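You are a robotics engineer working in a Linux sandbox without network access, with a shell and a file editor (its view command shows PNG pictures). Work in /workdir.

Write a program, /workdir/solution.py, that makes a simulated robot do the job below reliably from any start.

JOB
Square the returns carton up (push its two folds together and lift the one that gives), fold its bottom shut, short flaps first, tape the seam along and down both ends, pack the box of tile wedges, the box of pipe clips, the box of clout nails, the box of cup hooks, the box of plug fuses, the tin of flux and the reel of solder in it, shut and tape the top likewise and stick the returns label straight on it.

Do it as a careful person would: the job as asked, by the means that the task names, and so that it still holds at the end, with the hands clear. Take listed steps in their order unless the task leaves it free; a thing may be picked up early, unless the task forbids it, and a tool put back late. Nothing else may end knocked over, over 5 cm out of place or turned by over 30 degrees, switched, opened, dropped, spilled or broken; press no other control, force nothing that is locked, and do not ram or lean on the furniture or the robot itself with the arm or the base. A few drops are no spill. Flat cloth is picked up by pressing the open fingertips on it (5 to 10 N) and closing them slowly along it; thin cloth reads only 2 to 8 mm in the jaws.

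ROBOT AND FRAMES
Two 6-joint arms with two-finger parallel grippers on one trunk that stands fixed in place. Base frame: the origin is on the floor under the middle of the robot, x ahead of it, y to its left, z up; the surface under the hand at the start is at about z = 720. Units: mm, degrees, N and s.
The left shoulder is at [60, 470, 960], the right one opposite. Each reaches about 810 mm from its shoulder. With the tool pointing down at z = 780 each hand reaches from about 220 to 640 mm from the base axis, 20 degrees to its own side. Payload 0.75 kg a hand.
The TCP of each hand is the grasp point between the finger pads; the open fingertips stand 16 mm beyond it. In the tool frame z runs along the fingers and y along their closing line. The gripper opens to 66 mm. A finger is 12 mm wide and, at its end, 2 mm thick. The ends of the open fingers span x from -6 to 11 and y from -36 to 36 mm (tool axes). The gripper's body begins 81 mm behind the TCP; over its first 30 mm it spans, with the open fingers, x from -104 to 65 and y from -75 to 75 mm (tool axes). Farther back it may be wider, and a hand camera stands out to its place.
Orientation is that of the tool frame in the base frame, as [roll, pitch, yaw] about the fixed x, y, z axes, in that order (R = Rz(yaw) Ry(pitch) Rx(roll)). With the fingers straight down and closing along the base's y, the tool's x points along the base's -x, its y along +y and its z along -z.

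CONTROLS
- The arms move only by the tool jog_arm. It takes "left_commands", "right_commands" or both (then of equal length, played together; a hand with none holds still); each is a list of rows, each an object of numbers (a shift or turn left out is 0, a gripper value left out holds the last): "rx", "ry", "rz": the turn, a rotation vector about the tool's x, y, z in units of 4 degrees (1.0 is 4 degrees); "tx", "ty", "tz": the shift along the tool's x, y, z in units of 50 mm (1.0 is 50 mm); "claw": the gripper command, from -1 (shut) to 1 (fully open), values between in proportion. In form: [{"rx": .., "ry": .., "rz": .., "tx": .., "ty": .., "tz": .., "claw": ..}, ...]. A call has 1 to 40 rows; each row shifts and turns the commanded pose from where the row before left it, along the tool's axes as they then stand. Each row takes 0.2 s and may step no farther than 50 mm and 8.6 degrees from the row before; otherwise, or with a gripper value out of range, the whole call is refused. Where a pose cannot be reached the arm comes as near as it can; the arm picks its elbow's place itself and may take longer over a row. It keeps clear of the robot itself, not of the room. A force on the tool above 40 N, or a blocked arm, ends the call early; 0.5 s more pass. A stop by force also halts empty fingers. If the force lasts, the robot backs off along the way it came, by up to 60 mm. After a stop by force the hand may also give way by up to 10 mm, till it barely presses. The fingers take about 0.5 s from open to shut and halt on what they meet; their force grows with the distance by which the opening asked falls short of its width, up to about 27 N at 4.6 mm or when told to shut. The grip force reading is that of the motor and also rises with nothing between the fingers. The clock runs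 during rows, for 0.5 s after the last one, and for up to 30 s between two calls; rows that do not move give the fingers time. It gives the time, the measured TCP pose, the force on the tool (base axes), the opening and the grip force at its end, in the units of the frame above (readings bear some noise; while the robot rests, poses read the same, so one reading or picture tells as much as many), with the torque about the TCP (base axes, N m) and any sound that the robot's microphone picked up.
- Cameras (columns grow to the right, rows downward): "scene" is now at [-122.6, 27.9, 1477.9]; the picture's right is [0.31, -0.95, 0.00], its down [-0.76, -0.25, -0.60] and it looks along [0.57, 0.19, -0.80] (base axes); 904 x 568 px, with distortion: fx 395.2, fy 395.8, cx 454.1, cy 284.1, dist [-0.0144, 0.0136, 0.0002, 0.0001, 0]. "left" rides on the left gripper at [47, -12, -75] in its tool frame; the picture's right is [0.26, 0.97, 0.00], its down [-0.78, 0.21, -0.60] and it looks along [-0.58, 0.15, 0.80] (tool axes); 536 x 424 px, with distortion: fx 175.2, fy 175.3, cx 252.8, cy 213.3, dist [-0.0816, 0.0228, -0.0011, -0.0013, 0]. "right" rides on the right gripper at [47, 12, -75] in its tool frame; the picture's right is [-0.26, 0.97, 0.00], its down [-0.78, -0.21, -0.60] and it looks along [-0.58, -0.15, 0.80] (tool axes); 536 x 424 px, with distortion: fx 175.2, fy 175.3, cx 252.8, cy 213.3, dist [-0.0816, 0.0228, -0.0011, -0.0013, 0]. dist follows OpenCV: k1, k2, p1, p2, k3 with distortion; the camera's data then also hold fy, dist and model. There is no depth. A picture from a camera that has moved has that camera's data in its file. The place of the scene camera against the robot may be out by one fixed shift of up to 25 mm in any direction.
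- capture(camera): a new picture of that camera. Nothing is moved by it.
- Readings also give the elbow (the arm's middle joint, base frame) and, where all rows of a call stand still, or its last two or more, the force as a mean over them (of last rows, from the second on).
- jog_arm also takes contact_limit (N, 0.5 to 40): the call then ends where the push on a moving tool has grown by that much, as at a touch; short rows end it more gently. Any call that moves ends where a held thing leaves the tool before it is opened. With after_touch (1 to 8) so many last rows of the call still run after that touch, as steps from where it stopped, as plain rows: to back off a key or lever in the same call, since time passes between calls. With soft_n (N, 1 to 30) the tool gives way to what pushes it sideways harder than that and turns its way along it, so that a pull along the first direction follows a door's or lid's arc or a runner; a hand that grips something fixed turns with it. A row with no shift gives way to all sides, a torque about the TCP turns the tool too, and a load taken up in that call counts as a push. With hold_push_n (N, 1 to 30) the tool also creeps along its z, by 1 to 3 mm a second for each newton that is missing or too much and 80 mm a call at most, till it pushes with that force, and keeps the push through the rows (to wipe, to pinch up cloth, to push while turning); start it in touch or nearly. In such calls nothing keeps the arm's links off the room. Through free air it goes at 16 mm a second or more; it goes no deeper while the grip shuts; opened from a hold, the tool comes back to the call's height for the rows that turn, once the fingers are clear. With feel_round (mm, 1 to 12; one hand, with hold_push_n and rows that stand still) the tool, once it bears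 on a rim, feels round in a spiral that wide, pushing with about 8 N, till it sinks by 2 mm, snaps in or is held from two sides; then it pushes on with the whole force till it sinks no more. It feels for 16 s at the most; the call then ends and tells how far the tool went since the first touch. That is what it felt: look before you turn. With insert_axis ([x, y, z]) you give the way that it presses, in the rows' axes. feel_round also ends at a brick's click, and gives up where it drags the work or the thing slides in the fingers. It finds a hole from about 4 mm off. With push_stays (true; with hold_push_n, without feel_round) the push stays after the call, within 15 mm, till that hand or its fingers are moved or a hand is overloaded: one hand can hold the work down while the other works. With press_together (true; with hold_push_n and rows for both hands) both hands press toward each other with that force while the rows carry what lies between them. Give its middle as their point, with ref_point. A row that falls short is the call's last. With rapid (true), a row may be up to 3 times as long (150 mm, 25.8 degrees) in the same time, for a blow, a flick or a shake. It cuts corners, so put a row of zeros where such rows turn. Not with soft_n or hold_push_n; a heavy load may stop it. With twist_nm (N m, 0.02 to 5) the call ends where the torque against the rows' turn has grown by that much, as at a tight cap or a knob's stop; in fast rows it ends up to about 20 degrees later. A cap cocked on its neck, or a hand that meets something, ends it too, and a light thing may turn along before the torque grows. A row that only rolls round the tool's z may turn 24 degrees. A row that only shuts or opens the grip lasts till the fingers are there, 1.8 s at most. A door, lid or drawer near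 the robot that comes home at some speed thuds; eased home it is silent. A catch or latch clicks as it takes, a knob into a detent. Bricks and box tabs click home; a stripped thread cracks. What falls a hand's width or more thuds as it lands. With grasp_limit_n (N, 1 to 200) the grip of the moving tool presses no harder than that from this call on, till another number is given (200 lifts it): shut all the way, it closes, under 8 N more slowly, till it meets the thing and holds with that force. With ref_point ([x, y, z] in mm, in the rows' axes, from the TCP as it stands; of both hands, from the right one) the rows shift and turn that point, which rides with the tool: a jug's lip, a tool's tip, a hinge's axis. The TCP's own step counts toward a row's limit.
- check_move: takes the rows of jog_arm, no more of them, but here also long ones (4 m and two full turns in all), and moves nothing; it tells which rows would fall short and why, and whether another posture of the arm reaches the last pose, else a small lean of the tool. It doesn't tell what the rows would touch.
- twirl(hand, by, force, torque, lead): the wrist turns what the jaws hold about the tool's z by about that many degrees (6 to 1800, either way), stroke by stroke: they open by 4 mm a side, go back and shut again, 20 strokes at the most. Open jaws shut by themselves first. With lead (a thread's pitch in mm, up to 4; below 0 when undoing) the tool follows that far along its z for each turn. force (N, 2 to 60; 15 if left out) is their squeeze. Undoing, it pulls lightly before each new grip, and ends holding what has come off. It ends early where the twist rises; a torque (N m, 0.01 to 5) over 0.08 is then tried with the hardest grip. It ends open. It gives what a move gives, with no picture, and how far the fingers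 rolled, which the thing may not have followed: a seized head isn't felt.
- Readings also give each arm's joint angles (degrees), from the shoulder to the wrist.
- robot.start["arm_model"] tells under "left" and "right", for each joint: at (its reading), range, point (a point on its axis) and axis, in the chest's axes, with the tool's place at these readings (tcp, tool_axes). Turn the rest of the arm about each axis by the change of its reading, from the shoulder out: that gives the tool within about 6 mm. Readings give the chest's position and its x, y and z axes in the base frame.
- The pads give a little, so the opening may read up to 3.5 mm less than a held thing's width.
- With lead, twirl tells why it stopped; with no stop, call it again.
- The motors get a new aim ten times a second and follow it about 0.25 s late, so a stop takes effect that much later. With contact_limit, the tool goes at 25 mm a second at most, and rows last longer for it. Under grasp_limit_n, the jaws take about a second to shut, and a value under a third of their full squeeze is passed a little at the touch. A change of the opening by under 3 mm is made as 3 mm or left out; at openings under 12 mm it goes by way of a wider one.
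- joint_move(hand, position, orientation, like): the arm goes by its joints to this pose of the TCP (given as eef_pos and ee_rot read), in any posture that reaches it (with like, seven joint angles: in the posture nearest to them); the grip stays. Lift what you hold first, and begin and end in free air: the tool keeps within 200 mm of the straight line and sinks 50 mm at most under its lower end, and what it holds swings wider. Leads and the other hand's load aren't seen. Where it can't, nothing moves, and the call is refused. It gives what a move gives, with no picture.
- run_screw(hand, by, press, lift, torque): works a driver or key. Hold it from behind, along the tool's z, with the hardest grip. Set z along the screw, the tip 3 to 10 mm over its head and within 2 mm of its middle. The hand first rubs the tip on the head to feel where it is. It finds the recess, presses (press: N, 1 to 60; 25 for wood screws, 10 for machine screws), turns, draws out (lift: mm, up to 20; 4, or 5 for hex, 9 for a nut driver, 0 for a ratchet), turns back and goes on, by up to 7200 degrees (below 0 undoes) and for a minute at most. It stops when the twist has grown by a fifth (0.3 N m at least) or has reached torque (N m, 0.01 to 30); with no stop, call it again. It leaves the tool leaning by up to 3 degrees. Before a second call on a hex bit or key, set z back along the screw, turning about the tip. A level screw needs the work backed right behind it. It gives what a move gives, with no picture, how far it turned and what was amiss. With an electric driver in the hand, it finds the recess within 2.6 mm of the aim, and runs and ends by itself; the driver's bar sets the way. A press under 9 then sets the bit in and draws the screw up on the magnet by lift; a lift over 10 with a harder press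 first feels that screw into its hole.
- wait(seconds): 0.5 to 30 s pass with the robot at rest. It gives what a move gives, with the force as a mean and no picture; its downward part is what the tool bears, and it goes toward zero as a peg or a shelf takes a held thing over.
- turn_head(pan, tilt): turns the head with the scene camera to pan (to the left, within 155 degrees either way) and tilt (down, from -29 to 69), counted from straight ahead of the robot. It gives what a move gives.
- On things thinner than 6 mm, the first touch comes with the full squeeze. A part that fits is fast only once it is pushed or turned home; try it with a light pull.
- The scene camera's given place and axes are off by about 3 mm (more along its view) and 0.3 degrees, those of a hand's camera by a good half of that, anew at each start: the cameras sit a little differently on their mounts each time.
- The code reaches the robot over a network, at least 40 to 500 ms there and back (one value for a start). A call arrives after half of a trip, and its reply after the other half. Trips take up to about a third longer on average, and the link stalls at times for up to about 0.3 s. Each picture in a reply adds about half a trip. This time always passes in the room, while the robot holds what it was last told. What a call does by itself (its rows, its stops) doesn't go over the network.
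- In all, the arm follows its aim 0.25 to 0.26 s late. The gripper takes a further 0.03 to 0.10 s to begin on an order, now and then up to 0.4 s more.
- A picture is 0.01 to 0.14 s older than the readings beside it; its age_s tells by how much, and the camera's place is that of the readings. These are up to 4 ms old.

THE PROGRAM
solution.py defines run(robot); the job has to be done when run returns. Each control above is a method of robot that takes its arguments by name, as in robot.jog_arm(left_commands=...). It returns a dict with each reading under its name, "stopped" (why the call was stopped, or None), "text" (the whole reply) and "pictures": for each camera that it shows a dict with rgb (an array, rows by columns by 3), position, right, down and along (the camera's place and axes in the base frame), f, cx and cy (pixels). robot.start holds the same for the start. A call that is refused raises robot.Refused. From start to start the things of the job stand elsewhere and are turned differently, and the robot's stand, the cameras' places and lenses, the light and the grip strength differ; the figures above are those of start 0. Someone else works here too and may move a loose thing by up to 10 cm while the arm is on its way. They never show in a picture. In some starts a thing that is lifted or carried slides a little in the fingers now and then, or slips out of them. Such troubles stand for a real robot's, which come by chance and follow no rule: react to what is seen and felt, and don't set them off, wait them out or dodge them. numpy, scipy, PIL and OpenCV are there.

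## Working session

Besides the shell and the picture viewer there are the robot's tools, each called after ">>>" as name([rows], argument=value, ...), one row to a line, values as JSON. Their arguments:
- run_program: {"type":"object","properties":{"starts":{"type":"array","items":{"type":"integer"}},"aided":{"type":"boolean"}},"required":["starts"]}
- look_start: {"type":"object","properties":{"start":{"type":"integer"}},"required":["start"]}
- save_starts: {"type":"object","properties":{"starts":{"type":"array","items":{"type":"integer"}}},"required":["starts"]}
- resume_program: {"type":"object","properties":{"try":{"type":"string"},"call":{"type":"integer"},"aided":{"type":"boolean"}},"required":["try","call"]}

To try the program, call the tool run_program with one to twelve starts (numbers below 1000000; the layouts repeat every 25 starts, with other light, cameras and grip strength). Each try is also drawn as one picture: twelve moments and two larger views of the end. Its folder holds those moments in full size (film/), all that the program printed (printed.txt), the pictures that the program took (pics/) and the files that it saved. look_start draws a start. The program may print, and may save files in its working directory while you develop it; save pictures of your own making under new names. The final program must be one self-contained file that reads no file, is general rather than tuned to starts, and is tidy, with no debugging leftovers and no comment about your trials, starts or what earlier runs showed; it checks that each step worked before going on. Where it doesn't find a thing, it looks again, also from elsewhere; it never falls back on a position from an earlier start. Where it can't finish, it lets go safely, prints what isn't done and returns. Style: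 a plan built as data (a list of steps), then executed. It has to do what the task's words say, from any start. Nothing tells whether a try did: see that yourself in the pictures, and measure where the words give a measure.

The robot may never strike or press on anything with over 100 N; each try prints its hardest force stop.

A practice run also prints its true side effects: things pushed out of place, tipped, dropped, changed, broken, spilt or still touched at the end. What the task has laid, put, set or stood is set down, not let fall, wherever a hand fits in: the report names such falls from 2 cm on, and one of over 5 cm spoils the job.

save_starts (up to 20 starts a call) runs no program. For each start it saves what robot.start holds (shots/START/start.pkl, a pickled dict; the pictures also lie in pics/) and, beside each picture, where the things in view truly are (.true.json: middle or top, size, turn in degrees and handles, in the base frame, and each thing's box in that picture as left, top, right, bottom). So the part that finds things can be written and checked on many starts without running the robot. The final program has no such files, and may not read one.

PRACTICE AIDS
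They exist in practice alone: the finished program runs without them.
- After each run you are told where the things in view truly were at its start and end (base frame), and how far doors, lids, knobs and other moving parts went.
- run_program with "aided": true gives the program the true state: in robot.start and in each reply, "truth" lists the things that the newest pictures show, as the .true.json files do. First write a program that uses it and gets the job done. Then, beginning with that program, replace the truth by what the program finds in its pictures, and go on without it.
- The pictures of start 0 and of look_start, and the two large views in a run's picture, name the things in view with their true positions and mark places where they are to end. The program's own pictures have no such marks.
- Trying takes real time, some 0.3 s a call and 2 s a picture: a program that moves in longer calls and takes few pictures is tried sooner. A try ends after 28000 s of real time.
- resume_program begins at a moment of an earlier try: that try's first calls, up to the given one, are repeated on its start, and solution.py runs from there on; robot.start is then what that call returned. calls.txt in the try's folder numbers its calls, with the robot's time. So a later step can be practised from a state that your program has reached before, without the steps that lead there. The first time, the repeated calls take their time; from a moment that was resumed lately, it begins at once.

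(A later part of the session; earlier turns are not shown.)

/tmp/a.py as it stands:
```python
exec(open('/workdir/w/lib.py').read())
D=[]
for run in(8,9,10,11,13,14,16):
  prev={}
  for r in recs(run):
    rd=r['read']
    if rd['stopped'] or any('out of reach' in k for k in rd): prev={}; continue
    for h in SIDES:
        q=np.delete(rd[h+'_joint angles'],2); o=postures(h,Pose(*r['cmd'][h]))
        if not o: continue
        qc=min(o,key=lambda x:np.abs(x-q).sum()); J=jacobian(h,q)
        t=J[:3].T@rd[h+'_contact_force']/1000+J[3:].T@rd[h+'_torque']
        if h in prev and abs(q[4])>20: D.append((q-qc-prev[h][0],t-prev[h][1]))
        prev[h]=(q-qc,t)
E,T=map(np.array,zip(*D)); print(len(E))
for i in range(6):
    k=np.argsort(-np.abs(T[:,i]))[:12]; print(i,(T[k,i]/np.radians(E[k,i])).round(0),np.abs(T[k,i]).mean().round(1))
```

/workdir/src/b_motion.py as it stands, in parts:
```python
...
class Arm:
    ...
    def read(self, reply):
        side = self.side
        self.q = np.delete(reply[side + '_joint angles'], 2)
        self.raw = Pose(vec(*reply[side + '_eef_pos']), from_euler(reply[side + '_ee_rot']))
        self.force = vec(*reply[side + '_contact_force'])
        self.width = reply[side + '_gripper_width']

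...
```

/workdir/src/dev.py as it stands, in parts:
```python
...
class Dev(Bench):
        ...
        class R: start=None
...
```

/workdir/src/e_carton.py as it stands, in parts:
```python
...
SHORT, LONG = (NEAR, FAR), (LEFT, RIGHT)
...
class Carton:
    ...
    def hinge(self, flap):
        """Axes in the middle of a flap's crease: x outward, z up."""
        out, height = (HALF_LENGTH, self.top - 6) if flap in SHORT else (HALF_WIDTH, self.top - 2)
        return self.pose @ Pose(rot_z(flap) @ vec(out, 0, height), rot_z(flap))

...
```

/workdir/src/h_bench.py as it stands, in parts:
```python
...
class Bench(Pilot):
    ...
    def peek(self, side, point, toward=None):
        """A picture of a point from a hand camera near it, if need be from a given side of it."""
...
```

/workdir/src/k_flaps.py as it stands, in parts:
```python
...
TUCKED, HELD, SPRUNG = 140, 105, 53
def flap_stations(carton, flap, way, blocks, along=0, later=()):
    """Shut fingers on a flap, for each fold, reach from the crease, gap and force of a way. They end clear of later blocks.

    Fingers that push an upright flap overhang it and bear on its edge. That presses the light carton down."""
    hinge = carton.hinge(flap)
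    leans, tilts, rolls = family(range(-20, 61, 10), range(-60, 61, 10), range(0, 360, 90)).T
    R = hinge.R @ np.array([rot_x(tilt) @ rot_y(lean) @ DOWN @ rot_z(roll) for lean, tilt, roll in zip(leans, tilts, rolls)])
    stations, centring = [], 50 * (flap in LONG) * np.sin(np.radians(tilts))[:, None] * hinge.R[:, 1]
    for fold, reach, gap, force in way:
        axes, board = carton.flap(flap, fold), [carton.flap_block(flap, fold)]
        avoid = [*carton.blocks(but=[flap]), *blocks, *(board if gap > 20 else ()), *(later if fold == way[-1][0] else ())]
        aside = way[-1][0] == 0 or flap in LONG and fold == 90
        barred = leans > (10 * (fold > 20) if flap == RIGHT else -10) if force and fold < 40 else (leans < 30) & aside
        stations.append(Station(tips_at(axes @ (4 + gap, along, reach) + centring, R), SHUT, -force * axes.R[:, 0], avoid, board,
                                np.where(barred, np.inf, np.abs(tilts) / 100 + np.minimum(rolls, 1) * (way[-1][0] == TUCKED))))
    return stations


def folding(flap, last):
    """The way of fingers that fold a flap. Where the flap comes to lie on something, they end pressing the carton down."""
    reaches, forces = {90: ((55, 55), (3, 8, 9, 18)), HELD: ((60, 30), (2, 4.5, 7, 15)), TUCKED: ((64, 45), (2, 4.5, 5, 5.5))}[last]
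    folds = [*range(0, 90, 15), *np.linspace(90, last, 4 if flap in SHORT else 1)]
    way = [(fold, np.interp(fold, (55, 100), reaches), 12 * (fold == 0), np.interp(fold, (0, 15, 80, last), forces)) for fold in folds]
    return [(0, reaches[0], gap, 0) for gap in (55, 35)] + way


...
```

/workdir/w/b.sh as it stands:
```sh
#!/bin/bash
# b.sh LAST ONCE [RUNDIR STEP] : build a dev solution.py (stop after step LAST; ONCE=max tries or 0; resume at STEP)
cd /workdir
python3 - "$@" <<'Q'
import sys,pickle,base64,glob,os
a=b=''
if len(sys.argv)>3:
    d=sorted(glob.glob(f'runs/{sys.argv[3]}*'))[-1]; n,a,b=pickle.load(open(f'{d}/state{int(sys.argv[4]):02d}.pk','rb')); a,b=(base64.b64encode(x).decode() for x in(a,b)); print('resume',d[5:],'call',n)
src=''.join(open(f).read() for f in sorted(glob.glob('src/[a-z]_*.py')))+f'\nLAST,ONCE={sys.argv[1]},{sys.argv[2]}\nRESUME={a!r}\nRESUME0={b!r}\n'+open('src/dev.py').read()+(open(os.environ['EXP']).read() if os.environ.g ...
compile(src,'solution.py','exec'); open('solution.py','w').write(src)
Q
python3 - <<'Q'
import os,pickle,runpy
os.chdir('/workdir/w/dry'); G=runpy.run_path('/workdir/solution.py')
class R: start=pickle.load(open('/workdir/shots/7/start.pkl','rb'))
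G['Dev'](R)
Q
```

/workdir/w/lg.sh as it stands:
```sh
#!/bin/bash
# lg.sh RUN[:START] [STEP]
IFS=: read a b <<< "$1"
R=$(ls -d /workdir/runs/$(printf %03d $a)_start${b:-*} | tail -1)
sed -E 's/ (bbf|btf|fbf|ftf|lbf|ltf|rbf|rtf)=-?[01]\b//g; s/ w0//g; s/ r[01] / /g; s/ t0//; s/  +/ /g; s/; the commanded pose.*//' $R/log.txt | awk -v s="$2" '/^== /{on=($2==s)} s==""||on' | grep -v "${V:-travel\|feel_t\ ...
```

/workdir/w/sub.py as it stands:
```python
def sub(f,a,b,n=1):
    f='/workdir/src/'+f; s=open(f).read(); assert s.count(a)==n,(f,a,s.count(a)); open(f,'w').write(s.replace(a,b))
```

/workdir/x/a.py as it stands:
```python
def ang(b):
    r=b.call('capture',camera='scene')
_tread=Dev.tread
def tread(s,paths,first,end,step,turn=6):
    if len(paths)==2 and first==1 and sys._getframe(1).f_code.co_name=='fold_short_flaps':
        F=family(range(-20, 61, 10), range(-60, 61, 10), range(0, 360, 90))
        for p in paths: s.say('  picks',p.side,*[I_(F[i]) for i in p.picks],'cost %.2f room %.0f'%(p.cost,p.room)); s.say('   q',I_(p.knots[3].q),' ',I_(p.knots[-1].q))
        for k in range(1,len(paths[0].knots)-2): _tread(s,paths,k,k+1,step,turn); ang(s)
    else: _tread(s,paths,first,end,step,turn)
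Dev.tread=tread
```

```bash
cd /workdir; w/lg.sh 93 5; cat src/i_wares.py
```

```text
== 5 fold the bottom shut n=107 t=349 cpu=1
 [108s] C 450,4,856 y164 t90 bw=92
 carton 429,-81,164 -> 429,-81,164 q0.82
 picks left 0,10,0 0,10,0 -10,20,0 -10,30,0 -10,30,0 0,20,0 10,10,0 20,0,0 20,0,0 20,0,0 20,0,0 10,0,0 cost 1.46 room 5
 q 56,47,38,26,85,-143 66,52,40,-11,81,-130
 picks right -10,40,0 0,40,0 -10,30,0 -10,20,0 -10,20,0 0,20,0 0,10,0 -10,0,0 -10,0,0 -10,0,0 -10,0,0 -10,0,0 cost 1.06 room 9
 q 36,38,51,7,71,52 41,49,46,-6,82,57
112 fold_short_flaps L 272,-42,983 e 0,0,1 F -2,6,-2 R 588,-102,980 e -1,2,1 F -7,-3,-2
 [113s] C 450,4,856 y164 t90 bw=92 lw=88 rw=88
114 fold_short_flaps L 299,-53,984 e 3,2,2 F -4,5,-1 R 561,-98,978 e -3,3,-2 F 10,4,1
 [115s] C 451,2,857 y164 t90 bw=92 lbf=7 lw=88 rbf=6 rw=88
116 fold_short_flaps L 326,-64,978 e 4,4,-1 F -3,1,5 R 530,-94,985 e -4,5,4 F -3,-6,-1
 [117s] C 447,2,856 y164 t90 bw=91 lbf=22 lw=89 rbf=28 rw=89
118 fold_short_flaps L 344,-68,973 e 7,4,-1 F -8,8,1 R 516,-91,972 e -3,3,-3 F 9,3,3
 [119s] C 447,2,856 y164 t90 bw=91 lbf=38 lw=89 rbf=43 rw=89
120 fold_short_flaps L 354,-69,964 e 5,1,-2 F -2,1,0 R 503,-85,962 e -6,7,-4 F -2,-2,1
 [121s] C 447,2,856 y164 t90 bw=91 lbf=54 lw=89 rbf=55 rw=89
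122 fold_short_flaps L 357,-65,955 e 0,1,2 F 3,-10,5 R 493,-86,950 e -6,8,-3 F -3,-3,2
 [123s] C 444,3,856 y162 t90 bw=87 lbf=66 lw=93 rbf=62 rw=93
124 fold_short_flaps L 354,-60,941 e -2,0,5 F 0,-4,4 R 484,-89,935 e -9,10,-2 F -1,2,8
 [125s] C 442,-3,856 y162 t90 bbf=-3 bw=88 fbf=-2 lbf=80 lw=92 rbf=70 rw=92
126 fold_short_flaps L 356,-56,923 e 3,3,1 F 5,-8,4 R 485,-88,923 e -11,12,1 F -3,2,11
 [127s] C 444,0,856 y162 t90 bbf=-2 bw=88 lbf=90 lw=92 rbf=90 rw=92
128 fold_short_flaps L 354,-52,907 e 5,5,-2 F 5,-8,3 R 489,-83,922 e -12,18,12 r3 F -4,3,18
 [129s] C 445,3,856 y162 t90 bw=89 lbf=91 lw=91 rbf=107 rw=91
130 fold_short_flaps L 347,-57,904 e -2,1,-4 F -3,8,3 R 489,-85,923 e -12,17,13 r3 F 1,8,12
131 fold_short_flaps L 335,-56,885 e -5,-1,-2 F -1,8,2 R 499,-74,921 e -14,31,34 r6 F -13,-1,22
!! fold the bottom shut: a flap does not go down
!! FAILED at 5


# ---------------------------------------------------------------- handling the wares

LEANS = range(-10, 46, 5)
PLUMB = frame(-Z, x=X)
FLOOR = 2 * BOARD
Grasp = namedtuple('Grasp', 'cost side take give')
Slot = namedtuple('Slot', 'enter x y z')
Held = namedtuple('Held', 'thing tool home width')


def ground(box, margin):
    """Balls that cover the table under a block and a margin round it."""
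    ticks = [np.linspace(-half, half, 2 + int(half / 12)) for half in box.half]
    points = np.unique(np.round((box.pose @ family(*ticks))[:, :2] / 12), axis=0) * 12
    return Balls(np.column_stack([points, np.full(len(points), TABLE + 18)]), np.full(len(points), margin + 6.0))


def room_of(bench, *paths):
    """The room near the table that the arms take on some paths."""
    centres, radii = joined(*(bench.swept(path.side, path.knots) for path in paths))
    low = centres[:, 2] - radii < TABLE + 50
    return Balls(centres[low], radii[low] + 8)


def lies_in(room, ware, pose=None):
    return len(room.radii) > 0 and gap_to_blocks(room, ware.blocks(pose)) < 0


def table_stations(ware, pose, blocks):
    """The way down to a ware on the table, for each lean of the hand and each way of turning it."""
    ways = family(LEANS, range(0, 360, 15), (0,)) if ware.round else family(LEANS, (0, 180), range(-16, 17, 8))
    R = np.array([pose.R @ rot_z(yaw) @ rot_x(tilt) @ rot_y(lean) @ PLUMB for lean, yaw, tilt in ways])
    grip, cost = pose @ (0, 0, ware.grip) + np.abs(ways[:, 2:]) / 4 * Z, np.abs(ways) @ (0.01, 0, 0.1)
    return [Station(tips_at(grip + up * Z, R), ware.opening, NO_PUSH, blocks, (), cost) for up in (90, 45, 20, 0)]


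def slot_stations(ware, carton, slot):
    """The way down into a slot of the carton, along it and a little up again."""
    leans, tilts, yaws = family(LEANS, range(-24, 25, 4), range(-20, 21, 10) if ware.round else (-4, 0, 4)).T
    R = np.array([carton.pose.R @ rot_z(yaw) @ rot_x(tilt) @ rot_y(lean) @ PLUMB for lean, tilt, yaw in zip(leans, tilts, yaws)])
    tilts = np.radians(np.abs(tilts))
    grip = (ware.grip * np.cos(tilts) + ware.size[1] / 2 * np.sin(tilts))[:, None] * Z
    way = [(slot.enter, z) for z in (205, 150, 100, slot.z + 30, slot.z + 5)] + [(slot.x, slot.z + up) for up in (4, 0, 28)]
    return [Station(tips_at(carton.pose @ (x, slot.y, z) + grip, R), ware.size[1] + 6, NO_PUSH, carton.blocks(), (),
                    tilts + np.abs(yaws) / 100) for x, z in way]


def free_slots(bench, ware):
    """Where a ware may go: two rows of two boxes, pushed to the far end, and on them the small box and the round things.

    That leaves the near end free for bending its flap in."""
    number, before = bench.wares.index(ware), [w for w in bench.wares if w.slot]
    rows = [row for row in (1, -1) if number not in (1, 3, 6) or not bench.wares[number - 1].slot
            or bench.wares[number - 1].slot.y * row < 0]
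    if number < 4:
        return [Slot(*((-45, -55), (32, 9))[number // 2], 38 * row, FLOOR) for row in rows]
    below = {row: [w.size[2] for w in before[:4] if w.slot.y * row > 0] or [34, 32] for row in rows}
    if number == 4:
        return [Slot(-40, -55, 32 * row, FLOOR + below[row][0]) for row in rows]
    return [Slot(0, 0, 32 * row, FLOOR + below[row][-1] + 2) for row in rows]


class Choices:
    """Stations with their cost for one hand, by the hand's lean."""

    def __init__(self, bench, side, stations):
        self.side, self.stations = side, stations
        self.rates = bench.rate(side, stations).reshape(len(LEANS), -1)
        self.best = self.rates.min(1)

    def at(self, lean):
        return picked(self.stations, [lean * self.rates.shape[1] + self.rates[lean].argmin()])

    def to(self, give):
        """The best grasp that serves both these stations and others."""
        lean = (self.best + give.best).argmin()
        return Grasp(self.best[lean] + give.best[lean], self.side, self.at(lean), give.at(lean))


class Packing:
    """The ways of putting a ware into the carton from places on the table."""

    def __init__(self, bench, ware, carton):
        self.bench, self.ware, self.blocks = bench, ware, bench.things(ware) + [carton.body(FLAP)]
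        self.gives = [(slot, Choices(bench, side, slot_stations(ware, carton, slot)))
                      for side in SIDES for slot in free_slots(bench, ware)]

    def takes(self, pose):
        return {side: Choices(self.bench, side, table_stations(self.ware, pose, self.blocks)) for side in SIDES}

    def best(self, pose):
        """The best grasp from a pose, and its slot."""
        takes = self.takes(pose)
        return min(((takes[give.side].to(give), slot) for slot, give in self.gives), key=lambda pair: pair[0].cost)


def parking_places(bench, ware, side, room):
    """Poses on the known table that are clear of some room and of other things, the handiest first."""
    spots = family(*(np.arange(a + 28, b - 27, 18) for a, b in zip(bench.low, bench.high)), (TABLE + 18,))
    out = np.linalg.norm(spots[:, :2] - SHOULDER[side][:2], axis=1)
    spots, out = spots[out < 700], out[out < 700]
    poses, outline = [], family((-1, 0, 1), (-1, 1), (0,)) * (ware.size / 2 - 10) + (ware.size[2] - 28) * Z
    for turn in (0,) if ware.round else (0, 30, -30, 60, -60, 90):
        R = np.array([rot_z(heading(spot - SHOULDER[side]) + turn) for spot in spots])
        balls = Balls(spots[:, None] + outline @ R.swapaxes(1, 2), np.full(len(outline), 10.0))
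        gap = gap_to_blocks(balls, [*bench.obstacles(ware), block(WORLD, (0, -900, 0), (200, 900, 900))])
        inside = (distance.cdist(balls.centres.reshape(-1, 3), room.centres) < room.radii + 18).any(1)
        free = (gap > 24) & ~inside.reshape(len(spots), -1).any(1)
        worth = np.abs(out - 420) / 3 - np.minimum(gap, 40) + abs(turn) / 3 - spots[:, 1] * SIGN[side] / 8
        poses += [(w, Pose(spot - 18 * Z, axes)) for w, spot, axes in zip(worth[free], spots[free], R[free])]
    return [pose for _, pose in sorted(poses, key=lambda pair: pair[0])]


def park(bench, ware, packing, room):
    """Moves a ware out of some room, to a place from which it can be packed. Tells whether there was a way."""
    blocks, found = bench.obstacles(ware), []
    for side in SIDES:
        take = Choices(bench, side, table_stations(ware, ware.pose, blocks))
        if take.best.min() == math.inf:
            continue
        places = parking_places(bench, ware, side, room)
        for pose in places[:20] + places[20::max(1, len(places) // 40)]:
            grasp = take.to(Choices(bench, side, table_stations(ware, pose, blocks)))
            cost = grasp.cost < math.inf and grasp.cost + packing.best(pose)[0].cost
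            if cost and cost < math.inf:
                found.append((cost + 0.05 * len(found), grasp, pose))
            if len(found) >= 6:
                break
        if found:
            _, grasp, pose = min(found, key=lambda row: row[0])
            convey(bench, ware, grasp, pose)
            bench.review()
            return True
    return False


def drag(bench, ware, room):
    """Draws a ware that is too far off to be gripped nearer, with the fingertips pressed on it. Tells whether it could."""
    plans, radius = [], norm(ware.size[:2]) / 2 - 5
    for side in SIDES:
        out = norm((ware.pose.p - SHOULDER[side])[:2])
        for bearing, length in family(range(0, 360, 15), range(30, 151, 20)):
            shift = length * rot_z(bearing)[:, 0]
            left_over = norm((ware.pose.p + shift - SHOULDER[side])[:2])
            lane = ware.pose @ (0, 0, 18) + np.linspace(0.2, 1, 9)[:, None] * shift
            lane = Balls(lane, np.full(len(lane), radius))
            if 560 < out < 760 and left_over < out - 25 and gap_to_blocks(lane, bench.fixtures() + [bench.carton.hull()]) > 0:
                blockers = [w for w in bench.loose(ware) if lies_in(lane, w)]
                cost = max(left_over, 580) + length / 5 + 150 * len(blockers) + 40 * lies_in(room, ware, ware.pose.shifted(shift))
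                plans.append((cost, side, shift, lane, blockers))
    for _, side, shift, lane, blockers in sorted(plans, key=lambda row: row[0])[:12]:
        ways = family(range(-30, 31, 15), range(10, 51, 5), (0, 90, 180, 270))
        R = np.array([rot_z(heading(SHOULDER[side] - ware.pose.p) + yaw) @ rot_y(lean) @ PLUMB @ rot_z(roll)
                      for yaw, lean, roll in ways])
        spot, press = ware.pose @ (0, 0, ware.size[2]), 2.5 * unit(shift) - 6 * Z
        way = [(50 * Z, NO_PUSH), (15 * Z, NO_PUSH), (3 * Z, -6 * Z), *((3 * Z + f * shift, press) for f in (0.3, 0.65, 1)),
               (15 * Z + shift, NO_PUSH), (50 * Z + shift, NO_PUSH)]
        blocks, cost = bench.obstacles(ware), ways[:, 1] / 60 + ways[:, 2] % 180 / 300
        try:
            path = bench.plan(side, [Station(tips_at(spot + d, R), SHUT, push, blocks, (), cost) for d, push in way])
        except OutOfReach:
            continue
        if blockers:
            return clear(bench, joined(room, lane), blockers)
        bench.rest(other(side))
        bench.reach_for(path)
        bench.follow(7, **{side: path.knots[1:]})
        ware.pose, ware.near = None, ware.pose.p + shift / 2
        bench.review()
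        return True
    return False


def clear(bench, room, wares):
    """Moves some wares to places outside some room. Tells whether it moved any."""
    upright = isinstance(bench.carton, Carton) and bench.carton.top == UPRIGHT
    site = bench.carton if upright else Carton(work_sites(bench)[1], UPRIGHT)
    room = joined(room, bench.reserved)
    for means in (lambda w: park(bench, w, Packing(bench, w, site), room), lambda w: drag(bench, w, room)):
        if any(means(ware) for ware in wares):
            return True
    return False


def make_room(bench, room, also=()):
    """Clears some room of wares, and moves some others too if it can."""
    places = {ware: ware.pose.p for ware in also}
    for _ in range(16):
        wares = [ware for ware in bench.loose()
                 if lies_in(room, ware) or ware in places and norm(ware.pose.p - places[ware]) < 10]
        if not wares:
            return
        if not clear(bench, room, wares):
            break
    if any(lies_in(room, ware) for ware in wares):
        raise Trouble('a ware cannot be moved out of the way')


def with_room(bench, planner):
    """The paths that a planner finds among given blocks. Wares that leave it none are moved first."""
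    try:
        return planner(bench.things())
    except OutOfReach:
        make_room(bench, room_of(bench, *planner(bench.fixtures())))
        return planner(bench.things())


def convey(bench, ware, grasp, place):
    """Picks a ware up and sets it down in a Slot or at a pose on the table."""
    side, arm, before = grasp.side, bench.arms[grasp.side], ware.pose
    release = len(grasp.give) - isinstance(place, Slot)
    bench.rest(other(side))
    bench.reach_for(bench.plan(side, grasp.take))
    bench.check_from_hand(ware, side)
    if ware.round:
        ware.pose = Pose(ware.pose.p, before.R)
    change = ware.pose @ before.inverse()
    down = bench.plan(side, [s._replace(poses=change @ s.poses, avoid=()) for s in grasp.take], stay=True).knots
    bench.follow(12, **{side: down})
    bench.grip(**{side: SHUT})
    if not -9 < arm.width - ware.size[1] < 4:
        raise Trouble(f'the grip has missed the {ware.name}')
    outline = ware.pose @ (family((-1, 0, 1), (-1, 1), (0, 2)) * (ware.size / 2 - 10) + 10 * Z)
    arm.load = Load(np.column_stack([arm.goal.local(outline), np.full(len(outline), 12)]), 1.5, TIP * Z, TIP * Z, None)
    arm.held, ware.pose = Held(ware, arm.goal, ware.pose, arm.width), None
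    bench.follow(12, **{side: slack(down[-2::-1])})
    knots = slack(bench.plan(side, grasp.give, load=NO_LOAD).knots)
    bench.travel(side, knots[0].q, bench.obstacles())
    bench.follow(10, **{side: knots[1:release]})
    miss = arm.pose.p - arm.goal.p
    if arm.width < ware.size[1] - 9 or norm(miss) > 16:
        raise Trouble(f'the {ware.name} has not got to its place')
    ware.slot, ware.pose = (place, arm.held.home) if isinstance(place, Slot) else (None, place)
    arm.load, arm.held = NO_LOAD, None
    bench.grip(**{side: ware.size[1] + 8})
    bench.follow(14, **{side: knots[release:] + knots[2::-1]})


def pack(bench, number):
    ware = bench.wares[number]
    if ware.slot:
        return
    bench.review()
    for _ in range(5):
        packing = Packing(bench, ware, bench.carton)
        grasp, slot = packing.best(ware.pose)
        if grasp.cost < 6:
            break
        if park(bench, ware, packing, bench.reserved) or grasp.cost == math.inf and free_up(bench, ware):
            continue
        break
    if grasp.cost == math.inf:
        raise Trouble(f'no hand can bring the {ware.name} into the carton')
    convey(bench, ware, grasp, slot)


def free_up(bench, ware):
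    """Makes a ware easier to take, by moving its neighbours away or else drawing it nearer. Tells whether it could."""
    for side in SIDES:
        try:
            path = bench.plan(side, table_stations(ware, ware.pose, bench.fixtures() + [bench.carton.hull()]), beside=[None])
        except OutOfReach:
            continue
        room = room_of(bench, path)
        if clear(bench, room, [w for w in bench.loose(ware) if lies_in(room, w)]):
            return True
    return drag(bench, ware, bench.reserved)


def check_packed(bench, number):
    """The ware was felt in the jaws down to its slot. It must also have left its place on the table."""
    ware = bench.wares[number]
    view = bench.review()
    seen = bench.sight(ware, [view])
    if seen.seen > 0.6 and seen.quality > 3 * POOR:
        ware.slot = None
        raise Trouble(f'the {ware.name} still lies on the table')


def swivelled(tool, shift, opening, blocks=()):
    """A shifted tool pose that may swivel a little, to keep the wrist off its straight posture."""
    yaws = vec(0, 3, -3, 6, -6)
    return Station(stack([Pose(tool.p + shift, rot_z(yaw) @ tool.R) for yaw in yaws]), opening, NO_PUSH, blocks, (), np.abs(yaws) / 5)


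def put_back(bench, side):
    """Sets what a hand holds down where it belongs."""
    arm = bench.arms[side]
    thing, tool, home, width = arm.held
    opening = min(width + 28, OPEN)
    down = [swivelled(tool, up * Z, SHUT) for up in (80, 55, 30, 15, 0)]
    path = bench.plan(side, down + [swivelled(tool, f * (65 * Z - 15 * tool.R[:, 2]), opening) for f in (0.25, 0.5, 0.75, 1)])
    bench.reach_for(path)
    bench.tread([path], 1, 5, 6)
    arm.load, arm.held, thing.pose = NO_LOAD, None, home
    bench.tread([path], 4, 5, 6)
    bench.grip(**{side: opening})
    bench.tread([path], 5, None, 10)
```

```bash
cd /workdir; python3 - <<'E'
exec(open('/workdir/w/sub.py').read())
sub('k_flaps.py',"HELD: ((60, 30), (2, 6, 8, 15)), TUCKED: ((64, 45), (2, 6, 6, 5.5))}","HELD: ((60, 30), (2, 4.5, 7, 15)), TUCKED: ((64, 45), (2, 4.5, 5, 5.5))}")
sub('k_flaps.py',"stations, centring = [], 50 * np.sin(np.radians(tilts))[:, None] * hinge.R[:, 1]","stations, centring = [], 50 * (flap in LONG) * np.sin(np.radians(tilts))[:, None] * hinge.R[:, 1]")
E
EXP=x/a.py w/b.sh 5 2 085_start116 5
```

```text
resume 085_start116 call 107
```

>>> resume_program(try="085_start116", call=107, aided=true)

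```text
start 116: the program ran to its end; ended at 453 s after 38 calls; force stops 0; side effects: none; picture: runs/094_start116/film.png
truly, at the start (base frame, mm): box of tile wedges middle [465.0, 189.0, 738.0], turned 95.0 degrees; returns carton inside top [440.0, -3.0, 808.0], turned -103.0 degrees; box of pipe clips middle [465.0, 290.0, 737.0], turned 89.0 degrees; box of clout nails middle [584.0, 360.0, 736.0], turned -86.0 degrees; box of cup hooks middle [390.0, 379.0, 734.0], turned -78.0 degrees; box of plug fuses middle [669.0, 128.0, 731.0], turned 16.0 degrees; tin of flux middle [565.0, 212.0, 737.0], turned 63.0 degrees; reel of solder middle [665.0, 318.0, 734.0], turned 141.0 degrees; returns label middle [688.0, -267.0, 795.0], turned -99.0 degrees; returns carton back bottom flap middle [355.0, -158.0, 732.0], turned to 0.0 degrees (shut 90.0, open 0.0); returns carton front bottom flap middle [392.0, 8.0, 722.0], turned to 0.0 degrees (shut 90.0, open 0.0); returns carton left bottom flap middle [403.0, 41.0, 729.0], turned to 0.0 degrees (shut 90.0, open 0.0); returns carton back wall middle [447.0, -179.0, 732.0], turned to 178.0 degrees (shut 90.0, open 0.0); returns carton left wall middle [491.0, 21.0, 729.0], turned to 2.0 degrees (shut 90.0, open 0.0); returns carton back top flap middle [538.0, -199.0, 732.0], turned to 0.0 degrees (shut 90.0, open 0.0); returns carton front top flap middle [575.0, -33.0, 722.0], turned to 0.0 degrees (shut 90.0, open 0.0)
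truly, at the end (base frame, mm): returns carton middle [459.0, 11.0, 856.0], turned 162.0 degrees; box of tile wedges middle [484.0, 384.0, 738.0], turned 168.0 degrees; returns carton inside top [432.0, -71.0, 901.0], turned 162.0 degrees; box of pipe clips middle [465.0, 290.0, 737.0], turned 89.0 degrees; box of clout nails middle [584.0, 360.0, 736.0], turned -86.0 degrees; box of cup hooks middle [390.0, 379.0, 734.0], turned -78.0 degrees; box of plug fuses middle [629.0, 271.0, 731.0], turned 8.0 degrees; tin of flux middle [565.0, 212.0, 737.0], turned 63.0 degrees; reel of solder middle [665.0, 319.0, 734.0], turned 140.0 degrees; returns label middle [688.0, -267.0, 795.0], turned -99.0 degrees; returns carton back bottom flap middle [399.0, -152.0, 950.0], turned to -0.6 degrees (shut 90.0, open 0.0); returns carton back wall middle [400.0, -152.0, 856.0], turned to 92.0 degrees (shut 90.0, open 0.0); red tape gun middle [605.0, -434.0, 749.0], turned -5.0 degrees; returns carton back top flap middle [400.0, -151.0, 763.0], turned to 0.9 degrees (shut 90.0, open 0.0); returns carton left bottom flap middle [505.0, -93.0, 903.0], turned to 90.2 degrees (shut 90.0, open 0.0)
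truly, parts that move: returns carton back bottom flap turns from 90 (shut) to 0 (open) degrees: 0 at the start, -4.2 to 0 on the way, -0.6 at the end; returns carton front bottom flap turns from 90 (shut) to 0 (open) degrees: 0 at the start, -3.5 to 0.3 on the way, -1.4 at the end; returns carton left bottom flap turns from 90 (shut) to 0 (open) degrees: 0 at the start, 0 to 148.1 on the way, 90.2 at the end; returns carton back wall turns from 90 (shut) to 0 (open) degrees: 178 at the start, 91.8 to 178 on the way, 92 at the end; returns carton left wall turns from 90 (shut) to 0 (open) degrees: 2 at the start, 2 to 88.2 on the way, 88 at the end; returns carton back top flap turns from 90 (shut) to 0 (open) degrees: 0 at the start, 0 to 1.3 on the way, 0.9 at the end; returns carton front top flap turns from 90 (shut) to 0 (open) degrees: 0 at the start, 0 to 0 on the way, 0 at the end; returns carton right bottom flap turns from 90 (shut) to 0 (open) degrees: -0 at the start, -0 to 148.5 on the way, 90.4 at the end
fold the bottom shut: the left hand finds no room at [482. -20. 969.]
fold the bottom shut: the left hand finds no room at [484. -15. 969.]
FAILED at 5
```

```bash
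cd /workdir; w/lg.sh 94 5; cat src/l_tape.py
```

```text
== 5 fold the bottom shut n=107 t=349 cpu=0
 [108s] C 450,4,856 y164 t90 bw=92
 carton 429,-81,164 -> 429,-81,164 q0.82
 picks left 0,10,0 0,10,0 -10,20,0 -10,30,0 -10,30,0 0,20,0 10,10,0 20,0,0 20,0,0 20,0,0 20,0,0 10,0,0 cost 1.30 room 5
 q 54,41,48,27,82,-147 66,52,40,-11,81,-130
 picks right -20,20,0 -10,20,0 -10,20,0 -10,10,0 -10,10,0 0,10,0 0,10,0 -10,0,0 -10,0,0 -10,0,0 -10,0,0 -10,0,0 cost 0.95 room 8
 q 37,43,40,0,85,53 41,49,46,-6,82,57
112 fold_short_flaps L 275,-33,984 e 1,0,1 F -3,6,-2 R 578,-128,982 e -1,2,0 F -8,-5,-2
 [113s] C 450,4,856 y164 t90 lw=88 rw=88
114 fold_short_flaps L 303,-37,984 e 2,1,2 F -5,7,-1 R 555,-119,980 e -3,4,-2 F 8,4,0
 [115s] C 453,2,856 y164 t90 lbf=5 lw=87 rbf=5 rw=87
116 fold_short_flaps L 328,-42,978 e -1,2,-1 F -3,0,3 R 530,-112,980 e 0,1,-1 F -4,-6,-3
 [117s] C 456,2,856 y163 t90 lbf=19 lw=84 rbf=24 rw=84
118 fold_short_flaps L 344,-47,976 e 1,1,2 F -8,7,1 R 519,-114,975 e 4,-5,-1 F 11,3,3
 [119s] C 456,2,856 y163 t90 bbf=-2 lbf=29 lw=84 rbf=38 rw=84
120 fold_short_flaps L 353,-54,965 e -1,-1,-1 F -9,9,2 R 506,-107,967 e 2,-1,0 F -3,-6,1
 [121s] C 456,1,856 y163 t90 bbf=-4 fbf=-3 lbf=46 lw=84 rbf=52 rw=84
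122 fold_short_flaps L 359,-58,953 e 0,0,0 F -7,10,4 R 498,-104,955 e 2,-1,2 F 9,3,7
 [123s] C 456,2,856 y163 t90 bbf=-4 bw=94 fbf=-4 lbf=60 lw=86 rbf=63 rw=86
124 fold_short_flaps L 364,-55,932 e 7,5,-4 F 0,0,6 R 490,-97,935 e -3,2,-2 F -4,-4,4
 [125s] C 456,6,856 y162 t90 bbf=-2 bw=92 fbf=-2 lbf=80 lw=88 rbf=80 rw=88
126 fold_short_flaps L 361,-53,922 e 7,6,0 F 5,-8,3 R 490,-96,918 e -6,4,-5 F 0,1,5
 [127s] C 455,6,856 y162 t90 bbf=-2 bw=92 fbf=-2 lbf=96 lw=88 rbf=91 rw=88
128 fold_short_flaps L 356,-52,909 e 7,6,0 F 6,-8,4 R 494,-96,904 e -7,5,-5 F -2,2,3
 [129s] C 455,5,856 y162 t90 bbf=-2 bw=92 fbf=-2 lbf=110 lw=88 rbf=106 rw=88
130 fold_short_flaps L 349,-56,909 e 1,2,0 F -2,8,5 R 498,-101,903 e -2,0,-6 F 6,8,3
131 fold_short_flaps L 334,-57,885 e -6,-2,-2 F 0,6,2 R 512,-104,884 e -1,1,-3 F -9,-4,2
133 fold_bottom L 254,-28,984 e -2,0,1 F 3,-7,1 R 594,-132,977 e -2,3,-4 F 9,6,1
 [136s] C 456,3,856 y162 t90 bw=92 lbf=90 rbf=91
 carton 429,-81,164 -> 431,-78,162 q0.74
138 fold_bottom R 401,-170,949 e 0,1,-1 F -3,-3,0
!! fold the bottom shut: the left hand finds no room at [482. -20. 969.]
 [141s] C 458,7,856 y162 t90 bw=92 lbf=90 rbf=90
 carton 431,-78,162 -> 433,-74,162 q0.72
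 carton 431,-78,162 -> 434,-74,162 q0.72
 carton 431,-78,162 -> 433,-74,162 q0.71
 carton 431,-78,162 -> 433,-73,162 q0.73
 carton 431,-78,162 -> 434,-74,162 q0.72
143 fold_bottom R 403,-166,951 e 0,1,0 F -2,-4,0
!! fold the bottom shut: the left hand finds no room at [484. -15. 969.]
!! FAILED at 5


# ---------------------------------------------------------------- taping

def gun_grip(lean):
    """The tool in the gun's axes. Lifted, the gun sinks till its handle bears on the hand."""
    return tips_at((60, 0, 7), rot_y(-lean) @ DOWN)


ROLLER, GUN_HOLD = vec(235.3, -33.5, GUN_LIFT), gun_grip(36)
GUN_BALLS = np.array([[u, 0, 0, 17] for u in range(-50, 80, 20)]
                     + [[133 + 29 * c, 25 + 29 * s, 0, 25] for c, s in map(cos_sin, range(0, 360, 30))]
                     + [[u, v, w, 12] for u, v in ((190, -15), (205, -15), (235, -33)) for w in (-17, 0, 17)], float)
GUN_LOAD = Load(np.column_stack([GUN_HOLD.local(GUN_BALLS[:, :3] + GUN_LIFT * Z), GUN_BALLS[:, 3]]), 4.5,
                GUN_HOLD.local((130, 10, GUN_LIFT)), GUN_HOLD.local(ROLLER), GUN_HOLD.R.T @ Z)
# The knots of the tape's way at which the roller has met the far wall, has left it, holds the flaps and meets the near wall.
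ON_FAR_WALL, ON_TOP, HOLDING, ON_NEAR_WALL = 3, 10, 15, 35


def roller_station(carton, blocks, x, z, slopes, push=(0, 0), like=None, sway=(0,)):
    """The gun with its roller on the seam's line, z above the top, and its nose down by one of some slopes."""
    slopes, rolls, yaws = family(slopes, sway, sway).T
    R = np.array([rot_z(yaw) @ rot_x(roll) @ rot_y(-slope) @ frame(Y, x=-X) for slope, roll, yaw in zip(slopes, rolls, yaws)])
    cost = (np.abs(rolls) + np.abs(yaws)) / 6 + (np.abs(slopes - like) / 20 if like else 0)
    return Station(carton.pose @ Pose(vec(x, 0, carton.top + z) - R @ ROLLER, R) @ GUN_HOLD, SHUT,
                   carton.pose.R @ vec(push[0], 0, push[1]), blocks, [carton.body()], cost)


def tape_stations(carton, blocks, depth):
    """Up the far wall from a depth, along the top, down the near wall, and there the blade tipped into the tape."""
    at, steep, flat = partial(roller_station, carton, blocks), range(80, 96, 5), range(22, 39, 4)
    way = [at(-136 - gap, -depth, steep, (force, 0), 88) for gap, force in ((25, 0), (8, 0), (0, 6))]
    way += [at(-136, -down, steep, (6, 0), 85) for down in (30, 15, 5)]
    way += [at(-124 - 12 * c, 12 * s, range(70, 91, 5), (3, -2 * s), 80) for c, s in map(cos_sin, (0, 30, 60, 90))]
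    way += [at(x, 12, range(22, 86, 4), (1.5, -min(9, (x + 132) / 4.5)), 55, range(-8, 9, 4)) for x in range(-114, 115, 12)]
    way += [at(x, z, flat, push, 28) for x, z, push in (
        (130, 12, (2, -5)), (148, 10, (3, -1)), (150, -5, (2, -2)), (140, -15, (0, -2)), (137, -20, (-7, -2)),
        (137, -32, (-7, -2)), (137, -depth, (-7, -2)))]
    for slope in (42, 50, 56, 61):
        c, s = cos_sin(slope)
        way.append(at(125 + max(12, 24.5 * s - 11 * c), -depth, (slope,), (-5, 0)))
    return way + [at(x, z, (58,)) for x, z in ((145, -depth), (172, -depth), (175, 40))]


def straddle_stations(carton, blocks):
    """The open left jaws press both long flaps shut at the near end."""
    leans, yaws, rolls = family(range(30, 61, 10), range(-30, 1, 10), (0, 180)).T
    R = carton.pose.R @ np.array([rot_z(yaw) @ rot_y(lean) @ DOWN @ rot_z(roll) for lean, yaw, roll in zip(leans, yaws, rolls)])
    return [Station(tips_at(carton.pose @ (95, 0, carton.top + up), R), OPEN, -force * Z, blocks, carton.walls(), np.abs(yaws) / 60)
            for up, force in ((80, 0), (44, 2), (20, 14), (3, 14))]


def steady_stations(carton, blocks):
    """The shut left fingertips hold the carton down beside the seam."""
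    leans, yaws, rolls = family((30, 45, 60), range(-120, -29, 30), (0, 180)).T
    R = carton.pose.R @ np.array([rot_z(yaw) @ rot_y(lean) @ DOWN @ rot_z(roll) for lean, yaw, roll in zip(leans, yaws, rolls)])
    return [Station(tips_at(carton.pose @ (-20, -68, carton.top + up), R), SHUT, -force * Z, blocks, carton.walls(),
                    np.abs(leans - 50) / 40 + np.abs(yaws + 90) / 60) for up, force in ((40, 0), (8, 0), (3, 14))]


def take_gun(bench):
    gun, arm = bench.gun, bench.right

    def path(stay):
        return bench.plan('right', [swivelled(gun.pose @ gun_grip(34), up * Z, 50, bench.things(gun))
                                    for up in (70, 50, 30, 15, 0)], stay=stay)

    bench.reach_for(path(False))
    bench.check_from_hand(gun, 'right')
    down = path(True)
    bench.tread([down], 0, None, 12)
    bench.grip(right=SHUT)
    if not 16 < arm.width < 27:
        raise Trouble('the grip has missed the tape gun')
    arm.load, arm.held = GUN_LOAD, Held(gun, bench.gun_home @ GUN_HOLD, bench.gun_home, arm.width)
    gun.pose = None
    bench.follow(12, right=slack(down.knots[::-1]))


def felt(bench, knots, axis):
    """The right hand's further knots, shifted by how far along an axis the roller has met the carton from where it should."""
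    arm = bench.right
    miss = (arm.pose @ GUN_LOAD.point - arm.goal @ GUN_LOAD.point) @ axis
    return moved('right', knots, 0.8 * np.clip(miss, -10, 10) * axis)


def tape(bench):
    carton = bench.carton
    bench.review(bench.gun)
    seam, blocks = carton.pose.R[:, 0], bench.things(bench.gun)
    stations = tape_stations(carton, blocks, 56 if carton.top == BOTTOM_UP else 43)
    run = bench.plan('right', stations, turn=11, beside=[None], load=GUN_LOAD)
    first, second = (bench.swept('right', knots, GUN_LOAD) for knots in (run.knots[:HOLDING], run.knots[HOLDING - 1:]))
    press = bench.plan('left', straddle_stations(carton, blocks), beside=[None, None, None, first])
    steady = bench.plan('left', steady_stations(carton, blocks), beside=[second])
    folds = dict(carton.folds)
    bench.reach_for(press)
    bench.tread([press], 1, None, 8)
    carton.folds.update(dict.fromkeys(LONG, 90))
    try:
        take_gun(bench)
        bench.reach_for(run)
        bench.heard = ''
        bench.tread([run], 1, ON_FAR_WALL, 5, 3)
        bench.follow(5, 3, right=felt(bench, run.knots[ON_FAR_WALL:ON_TOP], seam) + run.knots[ON_TOP:HOLDING])
        if 'rip' not in bench.heard:
            raise Trouble('the tape has not caught on the carton')
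    except Trouble:
        carton.folds = folds
        raise
    for way in (bench.left.goal, bench.left.goal.shifted(40 * Z),
                Way(bench.left.goal.shifted(carton.pose.R @ (30, -70, 50)), SHUT)):
        bench.move(left=way)
    bench.reach_for(steady)
    bench.tread([steady], 1, None, 8)
    bench.tread([run], HOLDING, ON_NEAR_WALL, 6, 3)
    bench.follow(5, 3, right=felt(bench, run.knots[ON_NEAR_WALL:], seam))
    bench.retreat(steady)
    bench.rest('left')
    put_back(bench, 'right')


def tape_cover(view, origin, along, across):
    """The share of a line on the carton along which the picture is more orange than to both sides of it."""
    def tint(offsets):
        samples = Samples(view, origin + along[:, None] + np.array(offsets)[:, None] * across)
        return np.median(samples.red - samples.blue, 1)

    return np.mean(tint(range(-12, 13, 4)) > np.maximum(tint(range(-66, -37, 4)), tint(range(38, 67, 4))) + 0.1)


def check_tape(bench):
    carton, view = bench.carton, bench.look()
    bench.follow_carton(view)
    seam, across = carton.pose.R[:, 0], carton.pose.R[:, 1]
    if tape_cover(view, carton.pose @ (0, 0, carton.top), np.arange(-108, 109, 6)[:, None] * seam, across) < 0.9:
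        carton.folds.update(dict.fromkeys(LONG, SPRUNG))
        raise Trouble('the tape does not cover the seam')


def gun_misplaced(bench):
    gun = bench.gun
    return norm(gun.pose @ gun.middle - bench.gun_home @ gun.middle) > 28 or gun.pose.angle_to(bench.gun_home) > 16


def settle_gun(bench):
    """Sets the gun in its place once more if it has come to lie off it."""
    bench.find_again(bench.gun, bench.look())
    if gun_misplaced(bench):
        take_gun(bench)
        put_back(bench, 'right')


def check_gun(bench):
    bench.find_again(bench.gun, bench.look())
    if gun_misplaced(bench):
        raise Trouble('the tape gun is not back in its place')
```

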